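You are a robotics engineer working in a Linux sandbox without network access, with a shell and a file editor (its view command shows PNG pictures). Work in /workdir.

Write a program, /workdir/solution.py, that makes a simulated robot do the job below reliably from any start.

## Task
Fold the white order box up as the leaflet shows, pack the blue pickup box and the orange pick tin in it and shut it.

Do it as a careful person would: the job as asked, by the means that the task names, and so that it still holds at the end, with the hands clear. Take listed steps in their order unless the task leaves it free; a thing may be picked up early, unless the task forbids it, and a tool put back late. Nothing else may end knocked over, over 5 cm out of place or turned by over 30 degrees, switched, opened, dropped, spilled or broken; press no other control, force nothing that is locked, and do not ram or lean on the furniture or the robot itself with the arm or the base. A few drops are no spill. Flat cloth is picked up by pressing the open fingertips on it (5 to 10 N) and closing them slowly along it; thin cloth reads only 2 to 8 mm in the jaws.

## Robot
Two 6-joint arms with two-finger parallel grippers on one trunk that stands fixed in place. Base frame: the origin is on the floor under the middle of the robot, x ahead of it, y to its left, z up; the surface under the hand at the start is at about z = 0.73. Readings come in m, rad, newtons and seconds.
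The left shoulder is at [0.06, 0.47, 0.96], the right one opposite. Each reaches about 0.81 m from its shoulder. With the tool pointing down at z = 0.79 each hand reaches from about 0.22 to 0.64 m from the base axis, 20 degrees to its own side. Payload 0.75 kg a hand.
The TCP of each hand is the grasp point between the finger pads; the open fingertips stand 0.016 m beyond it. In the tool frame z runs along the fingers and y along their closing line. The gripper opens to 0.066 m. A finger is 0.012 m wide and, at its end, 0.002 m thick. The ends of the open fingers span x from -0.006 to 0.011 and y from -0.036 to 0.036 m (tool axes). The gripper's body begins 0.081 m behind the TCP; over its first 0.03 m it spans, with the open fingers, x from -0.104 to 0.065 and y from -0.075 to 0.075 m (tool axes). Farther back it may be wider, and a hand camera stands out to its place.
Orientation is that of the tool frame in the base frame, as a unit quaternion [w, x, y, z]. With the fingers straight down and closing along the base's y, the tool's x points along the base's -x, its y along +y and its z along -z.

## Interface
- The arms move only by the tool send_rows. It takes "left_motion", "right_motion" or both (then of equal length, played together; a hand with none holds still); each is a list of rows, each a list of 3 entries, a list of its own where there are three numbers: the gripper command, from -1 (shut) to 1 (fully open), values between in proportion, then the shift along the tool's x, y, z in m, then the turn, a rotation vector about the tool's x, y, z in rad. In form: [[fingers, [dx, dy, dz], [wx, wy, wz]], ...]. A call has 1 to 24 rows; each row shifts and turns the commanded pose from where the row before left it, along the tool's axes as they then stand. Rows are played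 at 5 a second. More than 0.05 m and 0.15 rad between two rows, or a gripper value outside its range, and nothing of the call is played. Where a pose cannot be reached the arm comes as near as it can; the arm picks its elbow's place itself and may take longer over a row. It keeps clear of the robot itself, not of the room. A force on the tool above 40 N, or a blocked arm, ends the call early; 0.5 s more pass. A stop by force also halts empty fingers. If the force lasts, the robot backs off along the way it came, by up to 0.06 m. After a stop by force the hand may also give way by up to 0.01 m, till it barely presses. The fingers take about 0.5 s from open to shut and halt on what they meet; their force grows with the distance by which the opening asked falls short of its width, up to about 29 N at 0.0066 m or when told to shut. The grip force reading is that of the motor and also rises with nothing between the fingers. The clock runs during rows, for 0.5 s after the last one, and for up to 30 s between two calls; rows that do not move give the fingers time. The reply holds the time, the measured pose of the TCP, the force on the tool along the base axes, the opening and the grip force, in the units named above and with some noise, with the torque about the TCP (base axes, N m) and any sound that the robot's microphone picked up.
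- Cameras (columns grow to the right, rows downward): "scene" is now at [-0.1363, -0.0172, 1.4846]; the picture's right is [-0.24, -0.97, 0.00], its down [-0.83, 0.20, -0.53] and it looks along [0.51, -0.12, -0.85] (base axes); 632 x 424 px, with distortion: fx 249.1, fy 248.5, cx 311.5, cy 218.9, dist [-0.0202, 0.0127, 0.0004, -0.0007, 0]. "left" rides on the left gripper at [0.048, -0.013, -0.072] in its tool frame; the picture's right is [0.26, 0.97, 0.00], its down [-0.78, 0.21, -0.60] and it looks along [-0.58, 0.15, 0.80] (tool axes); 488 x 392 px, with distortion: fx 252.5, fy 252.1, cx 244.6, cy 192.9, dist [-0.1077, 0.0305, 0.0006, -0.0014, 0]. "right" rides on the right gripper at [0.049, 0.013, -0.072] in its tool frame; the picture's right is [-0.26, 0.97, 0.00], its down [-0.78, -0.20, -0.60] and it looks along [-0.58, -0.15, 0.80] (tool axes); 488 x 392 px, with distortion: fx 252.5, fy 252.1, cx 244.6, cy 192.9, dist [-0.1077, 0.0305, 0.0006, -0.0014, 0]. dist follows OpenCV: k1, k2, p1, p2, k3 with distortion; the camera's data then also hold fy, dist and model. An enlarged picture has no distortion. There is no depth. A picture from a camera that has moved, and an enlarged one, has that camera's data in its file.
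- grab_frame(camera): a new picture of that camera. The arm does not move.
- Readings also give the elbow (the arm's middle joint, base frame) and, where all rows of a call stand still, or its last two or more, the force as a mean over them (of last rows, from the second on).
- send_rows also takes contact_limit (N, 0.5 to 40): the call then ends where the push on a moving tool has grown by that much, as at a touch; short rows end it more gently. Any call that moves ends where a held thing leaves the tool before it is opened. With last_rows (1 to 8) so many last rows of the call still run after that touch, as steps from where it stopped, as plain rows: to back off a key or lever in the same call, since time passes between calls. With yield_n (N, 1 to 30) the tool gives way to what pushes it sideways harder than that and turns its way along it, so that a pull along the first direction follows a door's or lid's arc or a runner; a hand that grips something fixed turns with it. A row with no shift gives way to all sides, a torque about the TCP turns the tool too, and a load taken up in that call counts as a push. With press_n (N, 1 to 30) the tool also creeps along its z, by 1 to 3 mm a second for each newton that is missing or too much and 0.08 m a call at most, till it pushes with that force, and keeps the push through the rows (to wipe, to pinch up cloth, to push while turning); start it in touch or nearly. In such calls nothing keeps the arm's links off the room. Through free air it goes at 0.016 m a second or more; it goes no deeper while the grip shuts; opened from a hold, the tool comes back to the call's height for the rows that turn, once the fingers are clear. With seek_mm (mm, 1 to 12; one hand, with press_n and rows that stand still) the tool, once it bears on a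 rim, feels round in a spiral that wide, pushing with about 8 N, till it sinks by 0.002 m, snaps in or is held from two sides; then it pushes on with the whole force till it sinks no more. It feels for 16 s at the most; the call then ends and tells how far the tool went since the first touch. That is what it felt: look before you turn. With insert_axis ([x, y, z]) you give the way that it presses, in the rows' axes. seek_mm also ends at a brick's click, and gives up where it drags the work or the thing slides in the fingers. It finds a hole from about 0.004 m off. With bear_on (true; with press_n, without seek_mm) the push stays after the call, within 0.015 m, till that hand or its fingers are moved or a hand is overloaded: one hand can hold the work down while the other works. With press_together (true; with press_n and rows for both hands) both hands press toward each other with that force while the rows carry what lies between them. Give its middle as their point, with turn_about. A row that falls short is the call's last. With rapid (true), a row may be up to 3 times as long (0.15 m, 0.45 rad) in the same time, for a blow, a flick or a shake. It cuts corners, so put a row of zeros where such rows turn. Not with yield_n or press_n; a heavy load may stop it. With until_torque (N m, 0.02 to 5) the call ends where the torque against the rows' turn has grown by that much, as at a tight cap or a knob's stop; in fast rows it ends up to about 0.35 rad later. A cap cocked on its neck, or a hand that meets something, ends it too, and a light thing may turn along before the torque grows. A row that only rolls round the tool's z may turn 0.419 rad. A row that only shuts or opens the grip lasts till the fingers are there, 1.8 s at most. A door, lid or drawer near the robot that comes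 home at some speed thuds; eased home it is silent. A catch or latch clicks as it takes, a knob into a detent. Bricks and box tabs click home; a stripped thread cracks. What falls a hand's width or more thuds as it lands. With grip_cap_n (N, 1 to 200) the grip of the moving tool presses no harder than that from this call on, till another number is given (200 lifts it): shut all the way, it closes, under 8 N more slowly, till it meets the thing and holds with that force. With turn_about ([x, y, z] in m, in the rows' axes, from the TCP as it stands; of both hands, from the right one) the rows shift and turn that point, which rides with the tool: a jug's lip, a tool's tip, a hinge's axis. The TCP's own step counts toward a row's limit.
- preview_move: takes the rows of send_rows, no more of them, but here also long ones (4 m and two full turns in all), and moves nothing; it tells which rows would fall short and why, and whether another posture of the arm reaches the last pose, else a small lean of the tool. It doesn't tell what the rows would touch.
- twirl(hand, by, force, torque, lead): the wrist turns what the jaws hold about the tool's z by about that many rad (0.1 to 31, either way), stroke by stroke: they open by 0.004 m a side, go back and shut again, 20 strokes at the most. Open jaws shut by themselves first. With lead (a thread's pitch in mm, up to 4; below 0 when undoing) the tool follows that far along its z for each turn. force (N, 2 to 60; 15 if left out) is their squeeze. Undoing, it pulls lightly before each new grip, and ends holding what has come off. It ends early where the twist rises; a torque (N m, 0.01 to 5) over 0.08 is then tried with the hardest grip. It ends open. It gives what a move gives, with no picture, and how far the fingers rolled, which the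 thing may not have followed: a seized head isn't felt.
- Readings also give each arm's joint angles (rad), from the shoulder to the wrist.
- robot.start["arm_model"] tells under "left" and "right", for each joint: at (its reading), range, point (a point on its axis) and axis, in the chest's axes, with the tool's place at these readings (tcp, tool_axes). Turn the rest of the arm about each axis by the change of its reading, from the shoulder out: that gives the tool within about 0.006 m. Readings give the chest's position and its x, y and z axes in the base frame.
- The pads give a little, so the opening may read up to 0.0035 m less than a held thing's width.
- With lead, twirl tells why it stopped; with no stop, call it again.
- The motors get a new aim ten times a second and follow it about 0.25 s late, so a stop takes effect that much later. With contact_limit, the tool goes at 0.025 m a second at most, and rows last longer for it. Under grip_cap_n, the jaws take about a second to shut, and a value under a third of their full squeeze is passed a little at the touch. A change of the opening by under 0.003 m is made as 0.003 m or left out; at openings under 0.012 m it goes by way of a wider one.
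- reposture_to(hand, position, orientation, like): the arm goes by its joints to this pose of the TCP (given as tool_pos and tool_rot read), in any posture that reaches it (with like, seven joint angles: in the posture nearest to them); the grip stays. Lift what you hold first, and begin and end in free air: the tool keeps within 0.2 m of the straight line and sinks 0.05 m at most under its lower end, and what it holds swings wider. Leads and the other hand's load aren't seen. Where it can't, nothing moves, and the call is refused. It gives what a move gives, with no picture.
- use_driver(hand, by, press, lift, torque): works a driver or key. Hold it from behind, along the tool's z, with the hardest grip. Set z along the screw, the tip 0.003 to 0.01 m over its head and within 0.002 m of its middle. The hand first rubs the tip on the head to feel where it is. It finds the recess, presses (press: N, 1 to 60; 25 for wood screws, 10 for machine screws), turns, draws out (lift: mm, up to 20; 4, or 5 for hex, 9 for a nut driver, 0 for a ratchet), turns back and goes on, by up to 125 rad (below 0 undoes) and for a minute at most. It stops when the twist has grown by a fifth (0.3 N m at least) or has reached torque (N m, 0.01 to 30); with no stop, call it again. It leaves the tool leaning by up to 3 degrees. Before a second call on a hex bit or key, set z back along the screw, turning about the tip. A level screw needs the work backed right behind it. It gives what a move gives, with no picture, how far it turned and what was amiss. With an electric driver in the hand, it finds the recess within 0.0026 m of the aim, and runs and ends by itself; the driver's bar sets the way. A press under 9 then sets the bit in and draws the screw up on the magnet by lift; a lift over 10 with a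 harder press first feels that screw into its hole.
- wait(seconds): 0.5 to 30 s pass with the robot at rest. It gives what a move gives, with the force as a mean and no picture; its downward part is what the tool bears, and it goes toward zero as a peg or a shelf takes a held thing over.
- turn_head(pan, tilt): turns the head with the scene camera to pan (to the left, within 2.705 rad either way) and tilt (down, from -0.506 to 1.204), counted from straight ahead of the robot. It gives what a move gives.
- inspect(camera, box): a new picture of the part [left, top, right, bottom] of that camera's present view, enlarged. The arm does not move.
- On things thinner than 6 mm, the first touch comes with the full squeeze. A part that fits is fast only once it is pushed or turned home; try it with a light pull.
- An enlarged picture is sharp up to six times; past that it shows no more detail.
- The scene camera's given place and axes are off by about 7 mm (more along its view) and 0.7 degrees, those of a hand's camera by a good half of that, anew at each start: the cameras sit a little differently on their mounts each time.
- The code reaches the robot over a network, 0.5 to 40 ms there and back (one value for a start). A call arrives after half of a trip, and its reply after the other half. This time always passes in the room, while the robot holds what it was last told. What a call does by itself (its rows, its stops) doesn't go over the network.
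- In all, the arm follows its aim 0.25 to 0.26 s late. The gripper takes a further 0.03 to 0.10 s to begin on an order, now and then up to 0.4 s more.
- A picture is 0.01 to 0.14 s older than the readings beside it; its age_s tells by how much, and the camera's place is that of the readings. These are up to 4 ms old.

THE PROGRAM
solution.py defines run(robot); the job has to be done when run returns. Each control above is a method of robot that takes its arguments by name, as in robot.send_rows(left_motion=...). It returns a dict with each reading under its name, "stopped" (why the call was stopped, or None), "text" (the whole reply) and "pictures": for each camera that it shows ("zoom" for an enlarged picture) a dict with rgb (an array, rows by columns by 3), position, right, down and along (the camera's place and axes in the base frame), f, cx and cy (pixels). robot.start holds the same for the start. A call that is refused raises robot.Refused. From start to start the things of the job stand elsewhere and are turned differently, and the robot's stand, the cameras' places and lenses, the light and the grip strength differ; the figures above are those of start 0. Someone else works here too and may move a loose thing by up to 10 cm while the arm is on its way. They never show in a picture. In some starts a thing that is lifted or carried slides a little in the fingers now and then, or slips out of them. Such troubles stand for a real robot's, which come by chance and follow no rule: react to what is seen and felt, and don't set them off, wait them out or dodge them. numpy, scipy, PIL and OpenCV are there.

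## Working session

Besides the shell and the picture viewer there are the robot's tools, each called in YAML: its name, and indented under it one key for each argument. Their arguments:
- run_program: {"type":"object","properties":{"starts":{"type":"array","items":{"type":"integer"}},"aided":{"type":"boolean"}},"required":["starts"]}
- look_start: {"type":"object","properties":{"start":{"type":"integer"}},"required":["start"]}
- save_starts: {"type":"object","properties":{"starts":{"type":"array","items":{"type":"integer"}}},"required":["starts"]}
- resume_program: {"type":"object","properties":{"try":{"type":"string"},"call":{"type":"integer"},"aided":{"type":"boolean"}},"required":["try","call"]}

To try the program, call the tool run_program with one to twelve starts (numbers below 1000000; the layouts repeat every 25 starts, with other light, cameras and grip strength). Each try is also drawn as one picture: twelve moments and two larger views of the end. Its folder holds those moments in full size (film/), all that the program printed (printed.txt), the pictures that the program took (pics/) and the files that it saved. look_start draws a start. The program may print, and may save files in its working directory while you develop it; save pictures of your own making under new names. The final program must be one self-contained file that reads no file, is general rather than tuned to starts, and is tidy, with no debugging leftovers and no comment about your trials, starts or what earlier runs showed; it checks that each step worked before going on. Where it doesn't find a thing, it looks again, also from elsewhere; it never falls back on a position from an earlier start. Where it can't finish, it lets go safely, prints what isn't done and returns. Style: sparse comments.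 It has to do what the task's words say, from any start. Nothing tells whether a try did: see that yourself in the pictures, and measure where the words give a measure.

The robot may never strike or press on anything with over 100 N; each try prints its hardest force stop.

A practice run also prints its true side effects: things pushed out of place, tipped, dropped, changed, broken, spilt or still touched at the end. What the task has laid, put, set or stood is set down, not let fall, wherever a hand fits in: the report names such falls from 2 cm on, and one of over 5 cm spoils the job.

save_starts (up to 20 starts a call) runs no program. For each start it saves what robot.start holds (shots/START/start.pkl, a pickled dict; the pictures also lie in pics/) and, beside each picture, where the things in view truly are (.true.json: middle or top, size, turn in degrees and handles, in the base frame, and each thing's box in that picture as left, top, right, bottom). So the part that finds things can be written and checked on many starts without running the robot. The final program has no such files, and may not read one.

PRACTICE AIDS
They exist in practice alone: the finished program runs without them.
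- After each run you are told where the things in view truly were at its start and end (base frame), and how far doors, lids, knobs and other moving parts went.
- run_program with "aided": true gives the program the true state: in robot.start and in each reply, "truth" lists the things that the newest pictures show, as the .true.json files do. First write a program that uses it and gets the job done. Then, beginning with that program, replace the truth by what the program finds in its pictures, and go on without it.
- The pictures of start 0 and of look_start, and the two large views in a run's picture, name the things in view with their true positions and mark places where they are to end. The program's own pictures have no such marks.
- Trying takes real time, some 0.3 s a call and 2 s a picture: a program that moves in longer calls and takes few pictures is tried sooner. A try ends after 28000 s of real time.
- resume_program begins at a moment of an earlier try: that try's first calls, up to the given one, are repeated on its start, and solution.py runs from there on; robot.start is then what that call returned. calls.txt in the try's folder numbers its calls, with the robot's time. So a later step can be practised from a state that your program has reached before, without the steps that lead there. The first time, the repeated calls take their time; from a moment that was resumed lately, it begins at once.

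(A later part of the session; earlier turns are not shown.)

run_program:
  starts: [100,101,102,103,104,105,106,107,108,109,110,111]
  aided: false

```text
start 100: the program ran to its end; ended at 900 s after 873 calls; force stops 0; side effects: none; picture: runs/089_start100/film.png
truly, at the start (base frame, m): white order box middle [0.43, 0.108, 0.731], turned 34.0 degrees; blue pickup box middle [0.451, -0.264, 0.749], turned -178.0 degrees; white order box inside top [0.429, 0.11, 0.733], turned 34.0 degrees; orange pick tin middle [0.452, -0.177, 0.747], turned 174.0 degrees; white order box left side middle [0.334, 0.043, 0.731], turned to 0.0 degrees (shut 90.0, open 0.0); white order box left back ear middle [0.266, 0.143, 0.731], turned to 0.0 degrees (shut 90.0, open 0.0); white order box back wall middle [0.362, 0.209, 0.731], turned to -0.0 degrees (shut 90.0, open 0.0); white order box left front ear middle [0.403, -0.058, 0.731], turned to -0.0 degrees (shut 90.0, open 0.0); order board middle [0.452, -0.222, 0.734], turned 179.0 degrees; white order box front wall middle [0.499, 0.007, 0.731], turned to -0.0 degrees (shut 90.0, open 0.0); white order box left lid wing middle [0.206, 0.248, 0.731], turned to 0.0 degrees (shut 90.0, open 0.0); white order box lid middle [0.297, 0.305, 0.731], turned to -0.0 degrees (shut 90.0, open 0.0); white order box right side middle [0.527, 0.174, 0.731], turned to 0.0 degrees (shut 90.0, open 0.0); white order box right back ear middle [0.459, 0.274, 0.731], turned to 0.0 degrees (shut 90.0, open 0.0); white order box wall top middle [0.515, -0.016, 0.731], turned to -0.0 degrees (shut 90.0, open 0.0); white order box inner wall middle [0.53, -0.039, 0.731], turned to 0.0 degrees (shut 90.0, open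 0.0)
truly, at the end (base frame, m): white order box middle [0.382, 0.028, 0.731], turned -10.0 degrees; order board middle [0.452, -0.222, 0.734], turned 179.0 degrees; white order box wall top middle [0.366, -0.065, 0.782], turned to 82.5 degrees (shut 90.0, open 0.0); white order box front wall middle [0.366, -0.068, 0.757], turned to 89.5 degrees (shut 90.0, open 0.0); white order box left front ear middle [0.305, -0.054, 0.757], turned to 89.6 degrees (shut 90.0, open 0.0); white order box inner wall middle [0.367, -0.061, 0.758], turned to 96.6 degrees (shut 90.0, open 0.0); white order box lid flap middle [0.367, -0.056, 0.754], turned to 85.3 degrees (shut 90.0, open 0.0); white order box lid middle [0.383, 0.034, 0.778], turned to 94.4 degrees (shut 90.0, open 0.0); white order box left side middle [0.291, 0.043, 0.757], turned to 89.6 degrees (shut 90.0, open 0.0); white order box left lid wing middle [0.301, 0.046, 0.759], turned to 102.7 degrees (shut 90.0, open 0.0); white order box right lid wing middle [0.464, 0.018, 0.759], turned to 102.6 degrees (shut 90.0, open 0.0); white order box right side middle [0.472, 0.012, 0.757], turned to 89.6 degrees (shut 90.0, open 0.0); white order box back wall middle [0.398, 0.124, 0.757], turned to 87.7 degrees (shut 90.0, open 0.0)
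truly, parts that move: white order box left side turns from 90 (shut) to 0 (open) degrees: 0 at the start, 0 to 139.8 on the way, 89.6 at the end; white order box left back ear turns from 90 (shut) to 0 (open) degrees: 0 at the start, -10.2 to 168 on the way, 89.7 at the end; white order box back wall turns from 90 (shut) to 0 (open) degrees: -0 at the start, -2.8 to 90.5 on the way, 87.7 at the end; white order box left front ear turns from 90 (shut) to 0 (open) degrees: -0 at the start, -10.2 to 165.1 on the way, 89.6 at the end; white order box front wall turns from 90 (shut) to 0 (open) degrees: -0 at the start, -0 to 90.5 on the way, 89.5 at the end; white order box left lid wing turns from 90 (shut) to 0 (open) degrees: 0 at the start, 0 to 172 on the way, 102.7 at the end; white order box lid turns from 90 (shut) to 0 (open) degrees: -0 at the start, -2.3 to 94.4 on the way, 94.4 at the end; white order box right side turns from 90 (shut) to 0 (open) degrees: 0 at the start, 0 to 134.1 on the way, 89.6 at the end

start 101: the program ran to its end; ended at 1542 s after 1161 calls; force stops 0; side effects: none; picture: runs/089_start101/film.png
truly, at the start (base frame, m): white order box middle [0.33, 0.038, 0.731], turned 33.0 degrees; blue pickup box middle [0.468, -0.269, 0.749], turned 49.0 degrees; white order box inside top [0.329, 0.039, 0.733], turned 33.0 degrees; orange pick tin middle [0.53, -0.33, 0.747], turned 41.0 degrees; white order box left side middle [0.232, -0.025, 0.731], turned to 0.0 degrees (shut 90.0, open 0.0); white order box back wall middle [0.264, 0.14, 0.731], turned to -0.0 degrees (shut 90.0, open 0.0); order board middle [0.498, -0.299, 0.734], turned 46.0 degrees; white order box left back ear middle [0.166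, 0.077, 0.731], turned to 0.0 degrees (shut 90.0, open 0.0); white order box right side middle [0.428, 0.101, 0.731], turned to -0.0 degrees (shut 90.0, open 0.0); white order box front wall middle [0.396, -0.064, 0.731], turned to -0.0 degrees (shut 90.0, open 0.0); white order box left front ear middle [0.298, -0.128, 0.731], turned to 0.0 degrees (shut 90.0, open 0.0); white order box right back ear middle [0.362, 0.203, 0.731], turned to 0.0 degrees (shut 90.0, open 0.0); white order box wall top middle [0.411, -0.088, 0.731], turned to -0.0 degrees (shut 90.0, open 0.0); white order box inner wall middle [0.426, -0.112, 0.731], turned to -0.0 degrees (shut 90.0, open 0.0); white order box lid middle [0.201, 0.238, 0.731], turned to 0.0 degrees (shut 90.0, open 0.0); white order box right front ear middle [0.494, -0.002, 0.731], turned to -0.0 degrees (shut 90.0, open 0.0)
truly, at the end (base frame, m): white order box middle [0.377, 0.021, 0.731], turned -10.0 degrees; white order box wall top middle [0.361, -0.071, 0.782], turned to 83.6 degrees (shut 90.0, open 0.0); white order box front wall middle [0.36, -0.074, 0.757], turned to 89.5 degrees (shut 90.0, open 0.0); white order box left front ear middle [0.299, -0.06, 0.757], turned to 89.6 degrees (shut 90.0, open 0.0); white order box inner wall middle [0.361, -0.067, 0.758], turned to 95.5 degrees (shut 90.0, open 0.0); order board middle [0.498, -0.299, 0.734], turned 46.0 degrees; white order box lid flap middle [0.362, -0.063, 0.754], turned to 85.4 degrees (shut 90.0, open 0.0); white order box lid middle [0.378, 0.028, 0.778], turned to 94.4 degrees (shut 90.0, open 0.0); white order box left side middle [0.287, 0.037, 0.757], turned to 89.6 degrees (shut 90.0, open 0.0); white order box left lid wing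 middle [0.296, 0.04, 0.759], turned to 102.6 degrees (shut 90.0, open 0.0); white order box right lid wing middle [0.459, 0.011, 0.759], turned to 102.5 degrees (shut 90.0, open 0.0); white order box right side middle [0.467, 0.005, 0.757], turned to 89.6 degrees (shut 90.0, open 0.0); yellow band t-shirt middle [0.655, 0.564, 0.765], its own corners (two of the hem, then the upper outer ends) [[0.651, 0.483, 0.732], [0.632, 0.559, 0.731], [0.753, 0.58, 0.731], [0.582, 0.503, 0.733]], the middle of its top edge [0.708, 0.656, 0.732], 17% lying open; white order box back wall middle [0.394, 0.117, 0.757], turned to 87.7 degrees (shut 90.0, open 0.0)
truly, parts that move: white order box left side turns from 90 (shut) to 0 (open) degrees: 0 at the start, 0 to 138.2 on the way, 89.6 at the end; white order box back wall turns from 90 (shut) to 0 (open) degrees: -0 at the start, -2.8 to 90.5 on the way, 87.7 at the end; white order box left back ear turns from 90 (shut) to 0 (open) degrees: 0 at the start, -6.4 to 171 on the way, 89.7 at the end; white order box right side turns from 90 (shut) to 0 (open) degrees: -0 at the start, -0 to 135.7 on the way, 89.6 at the end; white order box front wall turns from 90 (shut) to 0 (open) degrees: -0 at the start, -0 to 90.6 on the way, 89.5 at the end; white order box left front ear turns from 90 (shut) to 0 (open) degrees: 0 at the start, -6.4 to 163.7 on the way, 89.6 at the end; white order box right back ear turns from 90 (shut) to 0 (open) degrees: 0 at the start, -2.2 to 168.8 on the way, 89.7 at the end; white order box wall top turns from 90 (shut) to 0 (open) degrees: -0 at the start, -0.1 to 98.3 on the way, 83.6 at the end
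Step broken off: a wing was not pinched flat
Step broken off: a wing was not pinched flat

start 102: the program ran to its end; ended at 899 s after 889 calls; force stops 0; side effects: none; picture: runs/089_start102/film.png
truly, at the start (base frame, m): white order box middle [0.447, 0.052, 0.731], turned -11.0 degrees; blue pickup box middle [0.461, -0.251, 0.749], turned 5.0 degrees; white order box inside top [0.448, 0.054, 0.733], turned -11.0 degrees; orange pick tin middle [0.465, -0.338, 0.747], turned -3.0 degrees; order board middle [0.463, -0.293, 0.734], turned 2.0 degrees; white order box inner wall middle [0.413, -0.122, 0.731], turned to 0.0 degrees (shut 90.0, open 0.0); white order box left front ear middle [0.31, -0.045, 0.731], turned to -0.0 degrees (shut 90.0, open 0.0); white order box left side middle [0.333, 0.075, 0.731], turned to 0.0 degrees (shut 90.0, open 0.0); white order box wall top middle [0.419, -0.095, 0.731], turned to -0.0 degrees (shut 90.0, open 0.0); white order box front wall middle [0.424, -0.067, 0.731], turned to -0.0 degrees (shut 90.0, open 0.0); white order box left back ear middle [0.356, 0.194, 0.731], turned to 0.0 degrees (shut 90.0, open 0.0); white order box right front ear middle [0.538, -0.09, 0.731], turned to -0.0 degrees (shut 90.0, open 0.0); white order box back wall middle [0.471, 0.172, 0.731], turned to -0.0 degrees (shut 90.0, open 0.0); white order box right side middle [0.562, 0.03, 0.731], turned to 0.0 degrees (shut 90.0, open 0.0)
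truly, at the end (base frame, m): white order box middle [0.369, 0.044, 0.731], turned -9.0 degrees; order board middle [0.463, -0.293, 0.734], turned 2.0 degrees; white order box wall top middle [0.355, -0.049, 0.782], turned to 81.2 degrees (shut 90.0, open 0.0); white order box front wall middle [0.354, -0.052, 0.757], turned to 89.5 degrees (shut 90.0, open 0.0); white order box left front ear middle [0.293, -0.039, 0.757], turned to 89.6 degrees (shut 90.0, open 0.0); white order box inner wall middle [0.355, -0.045, 0.758], turned to 97.9 degrees (shut 90.0, open 0.0); white order box lid flap middle [0.356, -0.04, 0.754], turned to 85.4 degrees (shut 90.0, open 0.0); white order box lid middle [0.37, 0.051, 0.778], turned to 94.4 degrees (shut 90.0, open 0.0); white order box left side middle [0.279, 0.058, 0.757], turned to 89.6 degrees (shut 90.0, open 0.0); white order box left lid wing middle [0.288, 0.061, 0.759], turned to 102.7 degrees (shut 90.0, open 0.0); white order box back wall middle [0.385, 0.14, 0.757], turned to 87.7 degrees (shut 90.0, open 0.0); white order box right side middle [0.46, 0.029, 0.757], turned to 89.6 degrees (shut 90.0, open 0.0); white order box right lid wing middle [0.452, 0.035, 0.759], turned to 102.6 degrees (shut 90.0, open 0.0)
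truly, parts that move: white order box inner wall turns from 90 (shut) to 0 (open) degrees: 0 at the start, 0 to 110.8 on the way, 97.9 at the end; white order box left front ear turns from 90 (shut) to 0 (open) degrees: -0 at the start, -8.7 to 166.4 on the way, 89.6 at the end; white order box left side turns from 90 (shut) to 0 (open) degrees: 0 at the start, 0 to 139.4 on the way, 89.6 at the end; white order box wall top turns from 90 (shut) to 0 (open) degrees: -0 at the start, -0.1 to 97.7 on the way, 81.2 at the end; white order box front wall turns from 90 (shut) to 0 (open) degrees: -0 at the start, -0 to 90.5 on the way, 89.5 at the end; white order box left back ear turns from 90 (shut) to 0 (open) degrees: 0 at the start, -8.7 to 165.3 on the way, 89.7 at the end; white order box right front ear turns from 90 (shut) to 0 (open) degrees: -0 at the start, -1.4 to 169 on the way, 89.6 at the end; white order box back wall turns from 90 (shut) to 0 (open) degrees: -0 at the start, -2.8 to 90.5 on the way, 87.7 at the end

start 103: the program ran to its end; ended at 855 s after 861 calls; force stops 0; side effects: none; picture: runs/089_start103/film.png
truly, at the start (base frame, m): white order box middle [0.342, 0.038, 0.731], turned -3.0 degrees; blue pickup box middle [0.376, -0.281, 0.749], turned -42.0 degrees; white order box inside top [0.342, 0.04, 0.733], turned -3.0 degrees; orange pick tin middle [0.314, -0.343, 0.747], turned -50.0 degrees; order board middle [0.346, -0.311, 0.734], turned -45.0 degrees; white order box front wall middle [0.336, -0.083, 0.731], turned to -0.0 degrees (shut 90.0, open 0.0); white order box right side middle [0.458, 0.032, 0.731], turned to 0.0 degrees (shut 90.0, open 0.0); white order box wall top middle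 [0.334, -0.112, 0.731], turned to -0.0 degrees (shut 90.0, open 0.0); white order box left side middle [0.225, 0.044, 0.731], turned to 0.0 degrees (shut 90.0, open 0.0); white order box back wall middle [0.348, 0.16, 0.731], turned to -0.0 degrees (shut 90.0, open 0.0); white order box right front ear middle [0.452, -0.09, 0.731], turned to -0.0 degrees (shut 90.0, open 0.0); white order box inner wall middle [0.333, -0.139, 0.731], turned to 0.0 degrees (shut 90.0, open 0.0); white order box left front ear middle [0.219, -0.078, 0.731], turned to -0.0 degrees (shut 90.0, open 0.0); white order box right back ear middle [0.464, 0.154, 0.731], turned to 0.0 degrees (shut 90.0, open 0.0); white order box left back ear middle [0.232, 0.165, 0.731], turned to 0.0 degrees (shut 90.0, open 0.0); white order box lid middle [0.354, 0.276, 0.731], turned to 0.0 degrees (shut 90.0, open 0.0)
truly, at the end (base frame, m): order board middle [0.346, -0.311, 0.734], turned -45.0 degrees; white order box wall top middle [0.369, -0.055, 0.782], turned to 82.2 degrees (shut 90.0, open 0.0); white order box front wall middle [0.369, -0.058, 0.757], turned to 89.5 degrees (shut 90.0, open 0.0); white order box left front ear middle [0.308, -0.045, 0.757], turned to 89.6 degrees (shut 90.0, open 0.0); white order box inner wall middle [0.37, -0.051, 0.758], turned to 96.9 degrees (shut 90.0, open 0.0); white order box lid flap middle [0.371, -0.047, 0.754], turned to 85.3 degrees (shut 90.0, open 0.0); white order box lid middle [0.384, 0.045, 0.778], turned to 94.4 degrees (shut 90.0, open 0.0); white order box left side middle [0.293, 0.051, 0.757], turned to 89.6 degrees (shut 90.0, open 0.0); white order box left lid wing middle [0.302, 0.054, 0.759], turned to 102.7 degrees (shut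 90.0, open 0.0); yellow band t-shirt middle [0.655, 0.514, 0.765], its own corners (two of the hem, then the upper outer ends) [[0.65, 0.433, 0.732], [0.632, 0.509, 0.731], [0.753, 0.53, 0.731], [0.582, 0.453, 0.733]], the middle of its top edge [0.708, 0.606, 0.732], 17% lying open; white order box right lid wing middle [0.466, 0.03, 0.759], turned to 102.6 degrees (shut 90.0, open 0.0); white order box right side middle [0.474, 0.024, 0.757], turned to 89.6 degrees (shut 90.0, open 0.0); white order box back wall middle [0.398, 0.134, 0.757], turned to 87.7 degrees (shut 90.0, open 0.0)
truly, parts that move: white order box front wall turns from 90 (shut) to 0 (open) degrees: -0 at the start, -0 to 90.5 on the way, 89.5 at the end; white order box right side turns from 90 (shut) to 0 (open) degrees: 0 at the start, 0 to 132.8 on the way, 89.6 at the end; white order box wall top turns from 90 (shut) to 0 (open) degrees: -0 at the start, -0.1 to 98.4 on the way, 82.2 at the end; white order box left side turns from 90 (shut) to 0 (open) degrees: 0 at the start, 0 to 140.2 on the way, 89.6 at the end; white order box back wall turns from 90 (shut) to 0 (open) degrees: -0 at the start, -3.4 to 90.5 on the way, 87.7 at the end; white order box right front ear turns from 90 (shut) to 0 (open) degrees: -0 at the start, -1.1 to 170.9 on the way, 89.6 at the end; white order box inner wall turns from 90 (shut) to 0 (open) degrees: 0 at the start, 0 to 110.4 on the way, 96.9 at the end; white order box left front ear turns from 90 (shut) to 0 (open) degrees: -0 at the start, -10.9 to 164.8 on the way, 89.6 at the end

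start 104: the program ran to its end; ended at 1332 s after 1137 calls; force stops 0; side effects: none; picture: runs/089_start104/film.png
truly, at the start (base frame, m): white order box middle [0.418, 0.097, 0.731], turned 10.0 degrees; blue pickup box middle [0.538, -0.286, 0.749], turned -108.0 degrees; white order box inside top [0.418, 0.098, 0.733], turned 10.0 degrees; orange pick tin middle [0.457, -0.255, 0.747], turned -116.0 degrees; white order box back wall middle [0.397, 0.217, 0.731], turned to -0.0 degrees (shut 90.0, open 0.0); white order box left back ear middle [0.282, 0.196, 0.731], turned to 0.0 degrees (shut 90.0, open 0.0); white order box left side middle [0.303, 0.076, 0.731], turned to 0.0 degrees (shut 90.0, open 0.0); order board middle [0.499, -0.271, 0.734], turned -111.0 degrees; white order box inner wall middle [0.449, -0.079, 0.731], turned to 0.0 degrees (shut 90.0, open 0.0); white order box left front ear middle [0.324, -0.044, 0.731], turned to -0.0 degrees (shut 90.0, open 0.0); white order box right back ear middle [0.511, 0.236, 0.731], turned to 0.0 degrees (shut 90.0, open 0.0); white order box wall top middle [0.444, -0.051, 0.731], turned to -0.0 degrees (shut 90.0, open 0.0); white order box right side middle [0.533, 0.117, 0.731], turned to 0.0 degrees (shut 90.0, open 0.0); white order box lid middle [0.376, 0.331, 0.731], turned to 0.0 degrees (shut 90.0, open 0.0); white order box front wall middle [0.439, -0.023, 0.731], turned to -0.0 degrees (shut 90.0, open 0.0); white order box left lid wing middle [0.271, 0.316, 0.731], turned to 0.0 degrees (shut 90.0, open 0.0)
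truly, at the end (base frame, m): white order box middle [0.342, 0.007, 0.731], turned -87.0 degrees; blue pickup box middle [0.538, -0.286, 0.749], turned -108.0 degrees; white order box inside top [0.344, 0.007, 0.733], turned -87.0 degrees; orange pick tin middle [0.457, -0.255, 0.747], turned -116.0 degrees; white order box right lid wing middle [0.451, -0.069, 0.857], turned to 103.3 degrees (shut 90.0, open 0.0); white order box right side middle [0.348, -0.084, 0.757], turned to 88.9 degrees (shut 90.0, open 0.0); order board middle [0.499, -0.271, 0.734], turned -111.0 degrees; white order box lid flap middle [0.455, 0.014, 0.967], turned to -8.0 degrees (shut 90.0, open 0.0); white order box right back ear middle [0.44, -0.051, 0.757], turned to 87.3 degrees (shut 90.0, open 0.0); white order box wall top middle [0.249, 0.002, 0.782], turned to 85.1 degrees (shut 90.0, open 0.0); white order box lid middle [0.465, 0.015, 0.856], turned to 55.2 degrees (shut 90.0, open 0.0); white order box inner wall middle [0.253, 0.002, 0.757], turned to 94.1 degrees (shut 90.0, open 0.0); white order box front wall middle [0.246, 0.002, 0.757], turned to 89.4 degrees (shut 90.0, open 0.0); white order box back wall middle [0.457, 0.014, 0.748], turned to 41.6 degrees (shut 90.0, open 0.0); white order box left lid wing middle [0.441, 0.096, 0.857], turned to 103.5 degrees (shut 90.0, open 0.0); white order box left back ear middle [0.432, 0.077, 0.757], turned to 88.8 degrees (shut 90.0, open 0.0)
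truly, parts that move: white order box back wall turns from 90 (shut) to 0 (open) degrees: -0 at the start, -2.9 to 48.3 on the way, 41.6 at the end; white order box left back ear turns from 90 (shut) to 0 (open) degrees: 0 at the start, -6.2 to 165.4 on the way, 88.8 at the end; white order box left side turns from 90 (shut) to 0 (open) degrees: 0 at the start, 0 to 138.2 on the way, 88.9 at the end; white order box inner wall turns from 90 (shut) to 0 (open) degrees: 0 at the start, 0 to 110.5 on the way, 94.1 at the end; white order box left front ear turns from 90 (shut) to 0 (open) degrees: -0 at the start, -6.3 to 165.4 on the way, 89.6 at the end; white order box right back ear turns from 90 (shut) to 0 (open) degrees: 0 at the start, -0.7 to 168.9 on the way, 87.3 at the end; white order box wall top turns from 90 (shut) to 0 (open) degrees: -0 at the start, -0.1 to 98.3 on the way, 85.1 at the end; white order box right side turns from 90 (shut) to 0 (open) degrees: 0 at the start, 0 to 134.6 on the way, 88.9 at the end
Step broken off: the front crease was not broken in
Not done: wings, flap, packing, shutting (not folded: left lid wing, right lid wing)

start 105: the program ran to its end; ended at 880 s after 873 calls; force stops 0; side effects: none; picture: runs/089_start105/film.png
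truly, at the start (base frame, m): white order box middle [0.374, 0.094, 0.731], turned -9.0 degrees; blue pickup box middle [0.348, -0.271, 0.749], turned 121.0 degrees; white order box inside top [0.375, 0.095, 0.733], turned -9.0 degrees; orange pick tin middle [0.425, -0.23, 0.747], turned 113.0 degrees; order board middle [0.385, -0.251, 0.734], turned 118.0 degrees; white order box front wall middle [0.355, -0.027, 0.731], turned to -0.0 degrees (shut 90.0, open 0.0); white order box left side middle [0.259, 0.112, 0.731], turned to 0.0 degrees (shut 90.0, open 0.0); white order box wall top middle [0.35, -0.055, 0.731], turned to -0.0 degrees (shut 90.0, open 0.0); white order box left front ear middle [0.24, -0.009, 0.731], turned to -0.0 degrees (shut 90.0, open 0.0); white order box inner wall middle [0.346, -0.082, 0.731], turned to 0.0 degrees (shut 90.0, open 0.0); white order box right side middle [0.49, 0.075, 0.731], turned to 0.0 degrees (shut 90.0, open 0.0); white order box right front ear middle [0.47, -0.046, 0.731], turned to -0.0 degrees (shut 90.0, open 0.0); white order box back wall middle [0.394, 0.214, 0.731], turned to -0.0 degrees (shut 90.0, open 0.0); white order box left back ear middle [0.279, 0.232, 0.731], turned to 0.0 degrees (shut 90.0, open 0.0); white order box right back ear middle [0.509, 0.195, 0.731], turned to 0.0 degrees (shut 90.0, open 0.0); white order box lid middle [0.413, 0.329, 0.731], turned to 0.0 degrees (shut 90.0, open 0.0)
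truly, at the end (base frame, m): white order box middle [0.391, 0.034, 0.731], turned -10.0 degrees; order board middle [0.386, -0.251, 0.734], turned 118.0 degrees; white order box wall top middle [0.374, -0.058, 0.782], turned to 83.8 degrees (shut 90.0, open 0.0); white order box front wall middle [0.373, -0.061, 0.757], turned to 89.5 degrees (shut 90.0, open 0.0); white order box left front ear middle [0.313, -0.046, 0.757], turned to 89.6 degrees (shut 90.0, open 0.0); white order box inner wall middle [0.375, -0.054, 0.758], turned to 95.4 degrees (shut 90.0, open 0.0); white order box lid flap middle [0.376, -0.049, 0.754], turned to 85.3 degrees (shut 90.0, open 0.0); white order box lid middle [0.392, 0.041, 0.778], turned to 94.4 degrees (shut 90.0, open 0.0); white order box left side middle [0.301, 0.051, 0.757], turned to 89.6 degrees (shut 90.0, open 0.0); white order box left lid wing middle [0.31, 0.054, 0.759], turned to 102.6 degrees (shut 90.0, open 0.0); white order box right lid wing middle [0.473, 0.024, 0.759], turned to 102.6 degrees (shut 90.0, open 0.0); white order box right side middle [0.481, 0.018, 0.757], turned to 89.6 degrees (shut 90.0, open 0.0); white order box back wall middle [0.409, 0.13, 0.757], turned to 87.7 degrees (shut 90.0, open 0.0)
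truly, parts that move: white order box front wall turns from 90 (shut) to 0 (open) degrees: -0 at the start, -0 to 90.5 on the way, 89.5 at the end; white order box left side turns from 90 (shut) to 0 (open) degrees: 0 at the start, 0 to 140.5 on the way, 89.6 at the end; white order box wall top turns from 90 (shut) to 0 (open) degrees: -0 at the start, -0.1 to 98.4 on the way, 83.8 at the end; white order box left front ear turns from 90 (shut) to 0 (open) degrees: -0 at the start, -11.2 to 164.8 on the way, 89.6 at the end; white order box inner wall turns from 90 (shut) to 0 (open) degrees: 0 at the start, 0 to 110.3 on the way, 95.4 at the end; white order box right side turns from 90 (shut) to 0 (open) degrees: 0 at the start, 0 to 133.5 on the way, 89.6 at the end; white order box right front ear turns from 90 (shut) to 0 (open) degrees: -0 at the start, -0.4 to 168.5 on the way, 89.6 at the end; white order box back wall turns from 90 (shut) to 0 (open) degrees: -0 at the start, -3.7 to 90.5 on the way, 87.7 at the end

start 106: the program ran to its end; ended at 944 s after 911 calls; force stops 0; side effects: none; picture: runs/089_start106/film.png
truly, at the start (base frame, m): white order box middle [0.338, 0.091, 0.731], turned -17.0 degrees; blue pickup box middle [0.361, -0.286, 0.749], turned -136.0 degrees; white order box inside top [0.339, 0.093, 0.733], turned -17.0 degrees; orange pick tin middle [0.304, -0.221, 0.747], turned -144.0 degrees; white order box right side middle [0.45, 0.057, 0.731], turned to 0.0 degrees (shut 90.0, open 0.0); white order box front wall middle [0.302, -0.025, 0.731], turned to -0.0 degrees (shut 90.0, open 0.0); white order box left side middle [0.227, 0.126, 0.731], turned to 0.0 degrees (shut 90.0, open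 0.0); white order box wall top middle [0.294, -0.052, 0.731], turned to -0.0 degrees (shut 90.0, open 0.0); white order box back wall middle [0.374, 0.208, 0.731], turned to -0.0 degrees (shut 90.0, open 0.0); white order box right front ear middle [0.413, -0.06, 0.731], turned to -0.0 degrees (shut 90.0, open 0.0); white order box inner wall middle [0.286, -0.079, 0.731], turned to 0.0 degrees (shut 90.0, open 0.0); white order box right back ear middle [0.485, 0.173, 0.731], turned to 0.0 degrees (shut 90.0, open 0.0); order board middle [0.334, -0.255, 0.734], turned -139.0 degrees; white order box left back ear middle [0.263, 0.242, 0.731], turned to 0.0 degrees (shut 90.0, open 0.0); white order box lid middle [0.408, 0.319, 0.731], turned to 0.0 degrees (shut 90.0, open 0.0); white order box right lid wing middle [0.511, 0.291, 0.731], turned to 0.0 degrees (shut 90.0, open 0.0)
truly, at the end (base frame, m): white order box middle [0.377, 0.03, 0.731], turned -8.0 degrees; order board middle [0.334, -0.255, 0.734], turned -139.0 degrees; white order box wall top middle [0.364, -0.062, 0.782], turned to 75.5 degrees (shut 90.0, open 0.0); white order box front wall middle [0.364, -0.066, 0.757], turned to 89.6 degrees (shut 90.0, open 0.0); white order box inner wall middle [0.365, -0.059, 0.759], turned to 103.4 degrees (shut 90.0, open 0.0); white order box lid flap middle [0.365, -0.054, 0.754], turned to 85.4 degrees (shut 90.0, open 0.0); white order box lid middle [0.378, 0.037, 0.778], turned to 94.4 degrees (shut 90.0, open 0.0); white order box left side middle [0.287, 0.043, 0.757], turned to 89.6 degrees (shut 90.0, open 0.0); white order box left lid wing middle [0.296, 0.046, 0.759], turned to 102.6 degrees (shut 90.0, open 0.0); white order box right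 lid wing middle [0.46, 0.023, 0.759], turned to 102.6 degrees (shut 90.0, open 0.0); white order box right side middle [0.468, 0.017, 0.757], turned to 89.6 degrees (shut 90.0, open 0.0); yellow band t-shirt middle [0.655, 0.614, 0.765], its own corners (two of the hem, then the upper outer ends) [[0.651, 0.533, 0.732], [0.632, 0.609, 0.731], [0.753, 0.63, 0.731], [0.582, 0.553, 0.733]], the middle of its top edge [0.708, 0.706, 0.732], 17% lying open; white order box back wall middle [0.391, 0.127, 0.757], turned to 87.7 degrees (shut 90.0, open 0.0)
truly, parts that move: white order box right side turns from 90 (shut) to 0 (open) degrees: 0 at the start, 0 to 134.5 on the way, 89.6 at the end; white order box front wall turns from 90 (shut) to 0 (open) degrees: -0 at the start, -0 to 90.5 on the way, 89.6 at the end; white order box left side turns from 90 (shut) to 0 (open) degrees: 0 at the start, 0 to 139.6 on the way, 89.6 at the end; white order box wall top turns from 90 (shut) to 0 (open) degrees: -0 at the start, -0.1 to 82.9 on the way, 75.5 at the end; white order box back wall turns from 90 (shut) to 0 (open) degrees: -0 at the start, -3.2 to 90.5 on the way, 87.7 at the end; white order box right front ear turns from 90 (shut) to 0 (open) degrees: -0 at the start, -1.4 to 169.8 on the way, 89.6 at the end; white order box inner wall turns from 90 (shut) to 0 (open) degrees: 0 at the start, 0 to 111.4 on the way, 103.4 at the end; white order box right back ear turns from 90 (shut) to 0 (open) degrees: 0 at the start, -0.5 to 170.9 on the way, 89.7 at the end

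start 107: the program ran to its end; ended at 915 s after 913 calls; force stops 0; side effects: none; picture: runs/089_start107/film.png
truly, at the start (base frame, m): white order box middle [0.397, 0.139, 0.731], turned -2.0 degrees; blue pickup box middle [0.502, -0.225, 0.749], turned 17.0 degrees; white order box inside top [0.397, 0.141, 0.733], turned -2.0 degrees; orange pick tin middle [0.523, -0.309, 0.747], turned 9.0 degrees; white order box left side middle [0.28, 0.144, 0.731], turned to 0.0 degrees (shut 90.0, open 0.0); white order box inner wall middle [0.39, -0.039, 0.731], turned to 0.0 degrees (shut 90.0, open 0.0); order board middle [0.512, -0.265, 0.734], turned 14.0 degrees; white order box left front ear middle [0.276, 0.021, 0.731], turned to -0.0 degrees (shut 90.0, open 0.0); white order box front wall middle [0.392, 0.017, 0.731], turned to -0.0 degrees (shut 90.0, open 0.0); white order box wall top middle [0.391, -0.011, 0.731], turned to -0.0 degrees (shut 90.0, open 0.0); white order box left back ear middle [0.285, 0.265, 0.731], turned to 0.0 degrees (shut 90.0, open 0.0); white order box back wall middle [0.401, 0.261, 0.731], turned to -0.0 degrees (shut 90.0, open 0.0); white order box right side middle [0.513, 0.135, 0.731], turned to 0.0 degrees (shut 90.0, open 0.0); white order box right front ear middle [0.509, 0.012, 0.731], turned to -0.0 degrees (shut 90.0, open 0.0); white order box right back ear middle [0.518, 0.256, 0.731], turned to 0.0 degrees (shut 90.0, open 0.0); white order box lid middle [0.406, 0.377, 0.731], turned to 0.0 degrees (shut 90.0, open 0.0)
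truly, at the end (base frame, m): white order box middle [0.384, 0.012, 0.731], turned -11.0 degrees; white order box wall top middle [0.366, -0.08, 0.782], turned to 81.5 degrees (shut 90.0, open 0.0); white order box front wall middle [0.365, -0.084, 0.757], turned to 89.5 degrees (shut 90.0, open 0.0); white order box left front ear middle [0.305, -0.068, 0.757], turned to 89.6 degrees (shut 90.0, open 0.0); white order box inner wall middle [0.367, -0.077, 0.758], turned to 97.5 degrees (shut 90.0, open 0.0); white order box lid flap middle [0.368, -0.072, 0.754], turned to 85.4 degrees (shut 90.0, open 0.0); order board middle [0.515, -0.268, 0.734], turned 13.0 degrees; white order box lid middle [0.385, 0.018, 0.778], turned to 94.4 degrees (shut 90.0, open 0.0); white order box left side middle [0.294, 0.029, 0.757], turned to 89.6 degrees (shut 90.0, open 0.0); white order box left lid wing middle [0.303, 0.031, 0.759], turned to 102.7 degrees (shut 90.0, open 0.0); white order box right lid wing middle [0.466, 0.0, 0.759], turned to 102.6 degrees (shut 90.0, open 0.0); white order box right side middle [0.474, -0.006, 0.757], turned to 89.6 degrees (shut 90.0, open 0.0); white order box back wall middle [0.402, 0.107, 0.757], turned to 87.7 degrees (shut 90.0, open 0.0)
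truly, parts that move: white order box left side turns from 90 (shut) to 0 (open) degrees: 0 at the start, 0 to 141.2 on the way, 89.6 at the end; white order box inner wall turns from 90 (shut) to 0 (open) degrees: 0 at the start, 0 to 110.4 on the way, 97.5 at the end; white order box left front ear turns from 90 (shut) to 0 (open) degrees: -0 at the start, -13.2 to 166 on the way, 89.6 at the end; white order box front wall turns from 90 (shut) to 0 (open) degrees: -0 at the start, -0 to 90.5 on the way, 89.5 at the end; white order box wall top turns from 90 (shut) to 0 (open) degrees: -0 at the start, -0.1 to 98.1 on the way, 81.5 at the end; white order box left back ear turns from 90 (shut) to 0 (open) degrees: 0 at the start, -13.2 to 167 on the way, 89.7 at the end; white order box back wall turns from 90 (shut) to 0 (open) degrees: -0 at the start, -2.8 to 90.5 on the way, 87.7 at the end; white order box right side turns from 90 (shut) to 0 (open) degrees: 0 at the start, 0 to 134.9 on the way, 89.6 at the end
Step broken off: the orange pick tin is not where it was seen

start 108: the program ran to its end; ended at 864 s after 843 calls; force stops 0; side effects: none; picture: runs/089_start108/film.png
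truly, at the start (base frame, m): white order box middle [0.321, 0.136, 0.731], turned 13.0 degrees; blue pickup box middle [0.464, -0.274, 0.749], turned -131.0 degrees; white order box inside top [0.32, 0.138, 0.733], turned 13.0 degrees; orange pick tin middle [0.402, -0.214, 0.747], turned -139.0 degrees; white order box left side middle [0.207, 0.11, 0.731], turned to 0.0 degrees (shut 90.0, open 0.0); white order box front wall middle [0.348, 0.018, 0.731], turned to -0.0 degrees (shut 90.0, open 0.0); white order box left front ear middle [0.235, -0.009, 0.731], turned to -0.0 degrees (shut 90.0, open 0.0); white order box wall top middle [0.355, -0.01, 0.731], turned to -0.0 degrees (shut 90.0, open 0.0); white order box inner wall middle [0.361, -0.037, 0.731], turned to 0.0 degrees (shut 90.0, open 0.0); order board middle [0.434, -0.245, 0.734], turned -134.0 degrees; white order box back wall middle [0.293, 0.255, 0.731], turned to -0.0 degrees (shut 90.0, open 0.0); white order box left back ear middle [0.18, 0.228, 0.731], turned to 0.0 degrees (shut 90.0, open 0.0); white order box right side middle [0.434, 0.163, 0.731], turned to 0.0 degrees (shut 90.0, open 0.0); white order box right front ear middle [0.462, 0.044, 0.731], turned to -0.0 degrees (shut 90.0, open 0.0); white order box right back ear middle [0.406, 0.281, 0.731], turned to 0.0 degrees (shut 90.0, open 0.0); white order box lid middle [0.266, 0.369, 0.731], turned to -0.0 degrees (shut 90.0, open 0.0)
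truly, at the end (base frame, m): white order box middle [0.369, 0.023, 0.731], turned -11.0 degrees; order board middle [0.434, -0.245, 0.734], turned -134.0 degrees; white order box wall top middle [0.352, -0.069, 0.782], turned to 84.7 degrees (shut 90.0, open 0.0); white order box front wall middle [0.351, -0.072, 0.757], turned to 89.5 degrees (shut 90.0, open 0.0); white order box inner wall middle [0.352, -0.065, 0.758], turned to 94.5 degrees (shut 90.0, open 0.0); white order box lid flap middle [0.353, -0.061, 0.754], turned to 85.4 degrees (shut 90.0, open 0.0); white order box lid middle [0.37, 0.03, 0.778], turned to 94.4 degrees (shut 90.0, open 0.0); white order box left side middle [0.279, 0.04, 0.757], turned to 89.6 degrees (shut 90.0, open 0.0); white order box left lid wing middle [0.289, 0.043, 0.759], turned to 102.7 degrees (shut 90.0, open 0.0); white order box right side middle [0.459, 0.006, 0.757], turned to 89.6 degrees (shut 90.0, open 0.0); white order box right lid wing middle [0.451, 0.012, 0.759], turned to 102.6 degrees (shut 90.0, open 0.0); white order box back wall middle [0.387, 0.119, 0.757], turned to 87.7 degrees (shut 90.0, open 0.0); yellow band t-shirt middle [0.655, 0.614, 0.765], its own corners (two of the hem, then the upper outer ends) [[0.651, 0.533, 0.732], [0.632, 0.609, 0.731], [0.753, 0.63, 0.731], [0.582, 0.553, 0.733]], the middle of its top edge [0.708, 0.706, 0.732], 17% lying open
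truly, parts that move: white order box left side turns from 90 (shut) to 0 (open) degrees: 0 at the start, 0 to 134.2 on the way, 89.6 at the end; white order box front wall turns from 90 (shut) to 0 (open) degrees: -0 at the start, -0 to 90.6 on the way, 89.5 at the end; white order box left front ear turns from 90 (shut) to 0 (open) degrees: -0 at the start, -1.4 to 167 on the way, 89.6 at the end; white order box wall top turns from 90 (shut) to 0 (open) degrees: -0 at the start, -0.1 to 98.4 on the way, 84.7 at the end; white order box inner wall turns from 90 (shut) to 0 (open) degrees: 0 at the start, 0 to 109.9 on the way, 94.5 at the end; white order box back wall turns from 90 (shut) to 0 (open) degrees: -0 at the start, -3.8 to 90.5 on the way, 87.7 at the end; white order box left back ear turns from 90 (shut) to 0 (open) degrees: 0 at the start, -0.3 to 169.1 on the way, 89.7 at the end; white order box right side turns from 90 (shut) to 0 (open) degrees: 0 at the start, 0 to 135.3 on the way, 89.6 at the end

start 109: the program ran to its end; ended at 1094 s after 950 calls; force stops 0; side effects: none; picture: runs/089_start109/film.png
truly, at the start (base frame, m): white order box middle [0.464, 0.083, 0.731], turned -8.0 degrees; blue pickup box middle [0.602, -0.294, 0.749], turned -150.0 degrees; white order box inside top [0.465, 0.085, 0.733], turned -8.0 degrees; orange pick tin middle [0.563, -0.217, 0.747], turned -158.0 degrees; white order box left side middle [0.349, 0.099, 0.731], turned to 0.0 degrees (shut 90.0, open 0.0); order board middle [0.583, -0.257, 0.734], turned -153.0 degrees; white order box left back ear middle [0.365, 0.219, 0.731], turned to 0.0 degrees (shut 90.0, open 0.0); white order box inner wall middle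 [0.44, -0.093, 0.731], turned to 0.0 degrees (shut 90.0, open 0.0); white order box left front ear middle [0.332, -0.022, 0.731], turned to -0.0 degrees (shut 90.0, open 0.0); white order box back wall middle [0.481, 0.204, 0.731], turned to -0.0 degrees (shut 90.0, open 0.0); white order box wall top middle [0.444, -0.066, 0.731], turned to -0.0 degrees (shut 90.0, open 0.0); white order box front wall middle [0.448, -0.038, 0.731], turned to -0.0 degrees (shut 90.0, open 0.0); white order box left lid wing middle [0.392, 0.337, 0.731], turned to 0.0 degrees (shut 90.0, open 0.0); white order box right front ear middle [0.563, -0.054, 0.731], turned to -0.0 degrees (shut 90.0, open 0.0); white order box lid middle [0.497, 0.319, 0.731], turned to 0.0 degrees (shut 90.0, open 0.0); white order box right side middle [0.58, 0.067, 0.731], turned to 0.0 degrees (shut 90.0, open 0.0)
truly, at the end (base frame, m): white order box middle [0.38, 0.025, 0.731], turned -8.0 degrees; white order box wall top middle [0.366, -0.067, 0.782], turned to 85.1 degrees (shut 90.0, open 0.0); white order box front wall middle [0.365, -0.071, 0.757], turned to 89.4 degrees (shut 90.0, open 0.0); white order box left front ear middle [0.304, -0.058, 0.757], turned to 89.6 degrees (shut 90.0, open 0.0); white order box inner wall middle [0.366, -0.064, 0.757], turned to 94.1 degrees (shut 90.0, open 0.0); white order box lid flap middle [0.367, -0.059, 0.754], turned to 85.4 degrees (shut 90.0, open 0.0); order board middle [0.583, -0.257, 0.734], turned -153.0 degrees; white order box lid middle [0.381, 0.032, 0.778], turned to 94.4 degrees (shut 90.0, open 0.0); white order box left side middle [0.289, 0.039, 0.757], turned to 89.6 degrees (shut 90.0, open 0.0); white order box left lid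 wing middle [0.298, 0.042, 0.759], turned to 102.6 degrees (shut 90.0, open 0.0); white order box right lid wing middle [0.462, 0.017, 0.759], turned to 102.6 degrees (shut 90.0, open 0.0); white order box right side middle [0.47, 0.012, 0.757], turned to 89.6 degrees (shut 90.0, open 0.0); white order box back wall middle [0.394, 0.122, 0.757], turned to 87.7 degrees (shut 90.0, open 0.0)
truly, parts that move: white order box left side turns from 90 (shut) to 0 (open) degrees: 0 at the start, 0 to 139 on the way, 89.6 at the end; white order box left back ear turns from 90 (shut) to 0 (open) degrees: 0 at the start, -8.3 to 166.7 on the way, 89.6 at the end; white order box inner wall turns from 90 (shut) to 0 (open) degrees: 0 at the start, 0 to 110.2 on the way, 94.1 at the end; white order box left front ear turns from 90 (shut) to 0 (open) degrees: -0 at the start, -8.3 to 164.2 on the way, 89.6 at the end; white order box back wall turns from 90 (shut) to 0 (open) degrees: -0 at the start, -3.6 to 90.5 on the way, 87.7 at the end; white order box wall top turns from 90 (shut) to 0 (open) degrees: -0 at the start, -0.1 to 98.3 on the way, 85.1 at the end; white order box front wall turns from 90 (shut) to 0 (open) degrees: -0 at the start, -0 to 90.6 on the way, 89.4 at the end; white order box left lid wing turns from 90 (shut) to 0 (open) degrees: 0 at the start, 0 to 172 on the way, 102.6 at the end

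start 110: the program ran to its end; ended at 911 s after 890 calls; force stops 0; side effects: none; picture: runs/089_start110/film.png
truly, at the start (base frame, m): white order box middle [0.447, 0.113, 0.731], turned 2.0 degrees; blue pickup box middle [0.499, -0.257, 0.749], turned -179.0 degrees; white order box inside top [0.447, 0.115, 0.733], turned 2.0 degrees; orange pick tin middle [0.501, -0.17, 0.747], turned 173.0 degrees; order board middle [0.5, -0.215, 0.734], turned 178.0 degrees; white order box left side middle [0.33, 0.109, 0.731], turned to 0.0 degrees (shut 90.0, open 0.0); white order box inner wall middle [0.453, -0.065, 0.731], turned to 0.0 degrees (shut 90.0, open 0.0); white order box left back ear middle [0.326, 0.23, 0.731], turned to 0.0 degrees (shut 90.0, open 0.0); white order box wall top middle [0.452, -0.037, 0.731], turned to -0.0 degrees (shut 90.0, open 0.0); white order box left front ear middle [0.335, -0.013, 0.731], turned to -0.0 degrees (shut 90.0, open 0.0); white order box front wall middle [0.451, -0.009, 0.731], turned to -0.0 degrees (shut 90.0, open 0.0); white order box back wall middle [0.443, 0.235, 0.731], turned to -0.0 degrees (shut 90.0, open 0.0); white order box left lid wing middle [0.332, 0.351, 0.731], turned to 0.0 degrees (shut 90.0, open 0.0); white order box right front ear middle [0.568, -0.005, 0.731], turned to -0.0 degrees (shut 90.0, open 0.0); white order box lid middle [0.438, 0.351, 0.731], turned to 0.0 degrees (shut 90.0, open 0.0); white order box right side middle [0.564, 0.117, 0.731], turned to 0.0 degrees (shut 90.0, open 0.0)
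truly, at the end (base frame, m): white order box middle [0.382, 0.033, 0.731], turned -10.0 degrees; white order box wall top middle [0.365, -0.059, 0.782], turned to 83.3 degrees (shut 90.0, open 0.0); white order box front wall middle [0.365, -0.062, 0.757], turned to 89.5 degrees (shut 90.0, open 0.0); order board middle [0.5, -0.215, 0.734], turned 178.0 degrees; white order box inner wall middle [0.366, -0.055, 0.758], turned to 95.9 degrees (shut 90.0, open 0.0); white order box lid flap middle [0.367, -0.05, 0.754], turned to 85.4 degrees (shut 90.0, open 0.0); white order box lid middle [0.383, 0.04, 0.778], turned to 94.4 degrees (shut 90.0, open 0.0); white order box left side middle [0.292, 0.05, 0.757], turned to 89.6 degrees (shut 90.0, open 0.0); white order box left lid wing middle [0.302, 0.053, 0.759], turned to 102.6 degrees (shut 90.0, open 0.0); white order box right side middle [0.472, 0.017, 0.757], turned to 89.6 degrees (shut 90.0, open 0.0); white order box right lid wing middle [0.464, 0.023, 0.759], turned to 102.5 degrees (shut 90.0, open 0.0); white order box back wall middle [0.4, 0.129, 0.757], turned to 87.7 degrees (shut 90.0, open 0.0)
truly, parts that move: white order box left side turns from 90 (shut) to 0 (open) degrees: 0 at the start, 0 to 137.8 on the way, 89.6 at the end; white order box inner wall turns from 90 (shut) to 0 (open) degrees: 0 at the start, 0 to 110.1 on the way, 95.9 at the end; white order box left back ear turns from 90 (shut) to 0 (open) degrees: 0 at the start, -5.6 to 167.3 on the way, 89.7 at the end; white order box wall top turns from 90 (shut) to 0 (open) degrees: -0 at the start, -0.1 to 98.5 on the way, 83.3 at the end; white order box left front ear turns from 90 (shut) to 0 (open) degrees: -0 at the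 start, -5.6 to 167.5 on the way, 89.6 at the end; white order box front wall turns from 90 (shut) to 0 (open) degrees: -0 at the start, -0 to 90.6 on the way, 89.5 at the end; white order box back wall turns from 90 (shut) to 0 (open) degrees: -0 at the start, -2.9 to 90.5 on the way, 87.7 at the end; white order box left lid wing turns from 90 (shut) to 0 (open) degrees: 0 at the start, 0 to 172 on the way, 102.6 at the end

start 111: the program ran to its end; ended at 904 s after 875 calls; force stops 0; side effects: none; picture: runs/089_start111/film.png
truly, at the start (base frame, m): white order box middle [0.395, 0.106, 0.731], turned 29.0 degrees; blue pickup box middle [0.658, -0.183, 0.749], turned -162.0 degrees; white order box inside top [0.394, 0.107, 0.733], turned 29.0 degrees; orange pick tin middle [0.636, -0.099, 0.747], turned -170.0 degrees; white order box back wall middle [0.336, 0.213, 0.731], turned to -0.0 degrees (shut 90.0, open 0.0); white order box left back ear middle [0.234, 0.156, 0.731], turned to 0.0 degrees (shut 90.0, open 0.0); white order box left side middle [0.293, 0.05, 0.731], turned to 0.0 degrees (shut 90.0, open 0.0); white order box lid middle [0.28, 0.315, 0.731], turned to 0.0 degrees (shut 90.0, open 0.0); white order box left lid wing middle [0.185, 0.266, 0.731], turned to 0.0 degrees (shut 90.0, open 0.0); white order box right back ear middle [0.439, 0.268, 0.731], turned to 0.0 degrees (shut 90.0, open 0.0); white order box right side middle [0.497, 0.162, 0.731], turned to 0.0 degrees (shut 90.0, open 0.0); white order box right lid wing middle [0.372, 0.369, 0.731], turned to 0.0 degrees (shut 90.0, open 0.0); white order box front wall middle [0.453, -0.001, 0.731], turned to -0.0 degrees (shut 90.0,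 open 0.0); white order box left front ear middle [0.351, -0.058, 0.731], turned to -0.0 degrees (shut 90.0, open 0.0); white order box wall top middle [0.467, -0.026, 0.731], turned to -0.0 degrees (shut 90.0, open 0.0); white order box lid flap middle [0.227, 0.413, 0.731], turned to 0.0 degrees (shut 90.0, open 0.0)
truly, at the end (base frame, m): white order box middle [0.386, 0.026, 0.731], turned -9.0 degrees; yellow band t-shirt middle [0.276, 0.65, 0.765], its own corners (two of the hem, then the upper outer ends) [[0.33, 0.59, 0.732], [0.264, 0.63, 0.731], [0.334, 0.731, 0.731], [0.268, 0.555, 0.733]], the middle of its top edge [0.248, 0.752, 0.732], 17% lying open; white order box wall top middle [0.371, -0.066, 0.782], turned to 85.9 degrees (shut 90.0, open 0.0); white order box front wall middle [0.37, -0.069, 0.757], turned to 89.4 degrees (shut 90.0, open 0.0); white order box left front ear middle [0.309, -0.056, 0.757], turned to 89.6 degrees (shut 90.0, open 0.0); white order box inner wall middle [0.371, -0.062, 0.757], turned to 93.3 degrees (shut 90.0, open 0.0); white order box lid flap middle [0.372, -0.058, 0.754], turned to 85.3 degrees (shut 90.0, open 0.0); white order box lid middle [0.387, 0.033, 0.778], turned to 94.4 degrees (shut 90.0, open 0.0); white order box left side middle [0.295, 0.041, 0.757], turned to 89.6 degrees (shut 90.0, open 0.0); white order box left lid wing middle [0.305, 0.044, 0.759], turned to 102.7 degrees (shut 90.0, open 0.0); white order box right lid wing middle [0.468, 0.017, 0.759], turned to 102.6 degrees (shut 90.0, open 0.0); white order box right side middle [0.476, 0.012, 0.757], turned to 89.6 degrees (shut 90.0, open 0.0); order box leaflet middle [0.681, 0.377, 0.863], turned -59.0 degrees; white order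 box back wall middle [0.402, 0.123, 0.757], turned to 87.7 degrees (shut 90.0, open 0.0); order board middle [0.647, -0.145, 0.734], turned -164.0 degrees
truly, parts that move: white order box back wall turns from 90 (shut) to 0 (open) degrees: -0 at the start, -3.7 to 90.5 on the way, 87.7 at the end; white order box left back ear turns from 90 (shut) to 0 (open) degrees: 0 at the start, -0.1 to 166 on the way, 89.7 at the end; white order box left side turns from 90 (shut) to 0 (open) degrees: 0 at the start, 0 to 134.1 on the way, 89.6 at the end; white order box lid turns from 90 (shut) to 0 (open) degrees: 0 at the start, -3.1 to 94.4 on the way, 94.4 at the end; white order box left lid wing turns from 90 (shut) to 0 (open) degrees: 0 at the start, 0 to 172 on the way, 102.7 at the end; white order box right back ear turns from 90 (shut) to 0 (open) degrees: 0 at the start, -1.9 to 166.2 on the way, 89.7 at the end; white order box right side turns from 90 (shut) to 0 (open) degrees: 0 at the start, 0 to 135.5 on the way, 89.6 at the end; white order box right lid wing turns from 90 (shut) to 0 (open) degrees: 0 at the start, -0.9 to 172 on the way, 102.6 at the end
```

```bash
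cd /workdir; ls runs/089_start104 runs/089_start104/film; ls runs/089_start104/pics | wc -l; tail -3 runs/089_start104/calls.txt; cat runs/089_start104/printed.txt | cut -c1-200 | tail -5
```

```text
runs/089_start104:
calls.txt
film
film.png
pics
printed.txt
solution.py

runs/089_start104/film:
00_0s.png
01_44s.png
02_92s.png
03_157s.png
04_223s.png
05_317s.png
06_441s.png
07_610s.png
08_823s.png
09_1018s.png
10_1195s.png
11_1332s.png
264
1135 1316.8 s inspect
1136 1324.2 s inspect
1137 1332.0 s inspect
Step broken off: the front crease was not broken in
Not done: wings, flap, packing, shutting (not folded: left lid wing, right lid wing)
```

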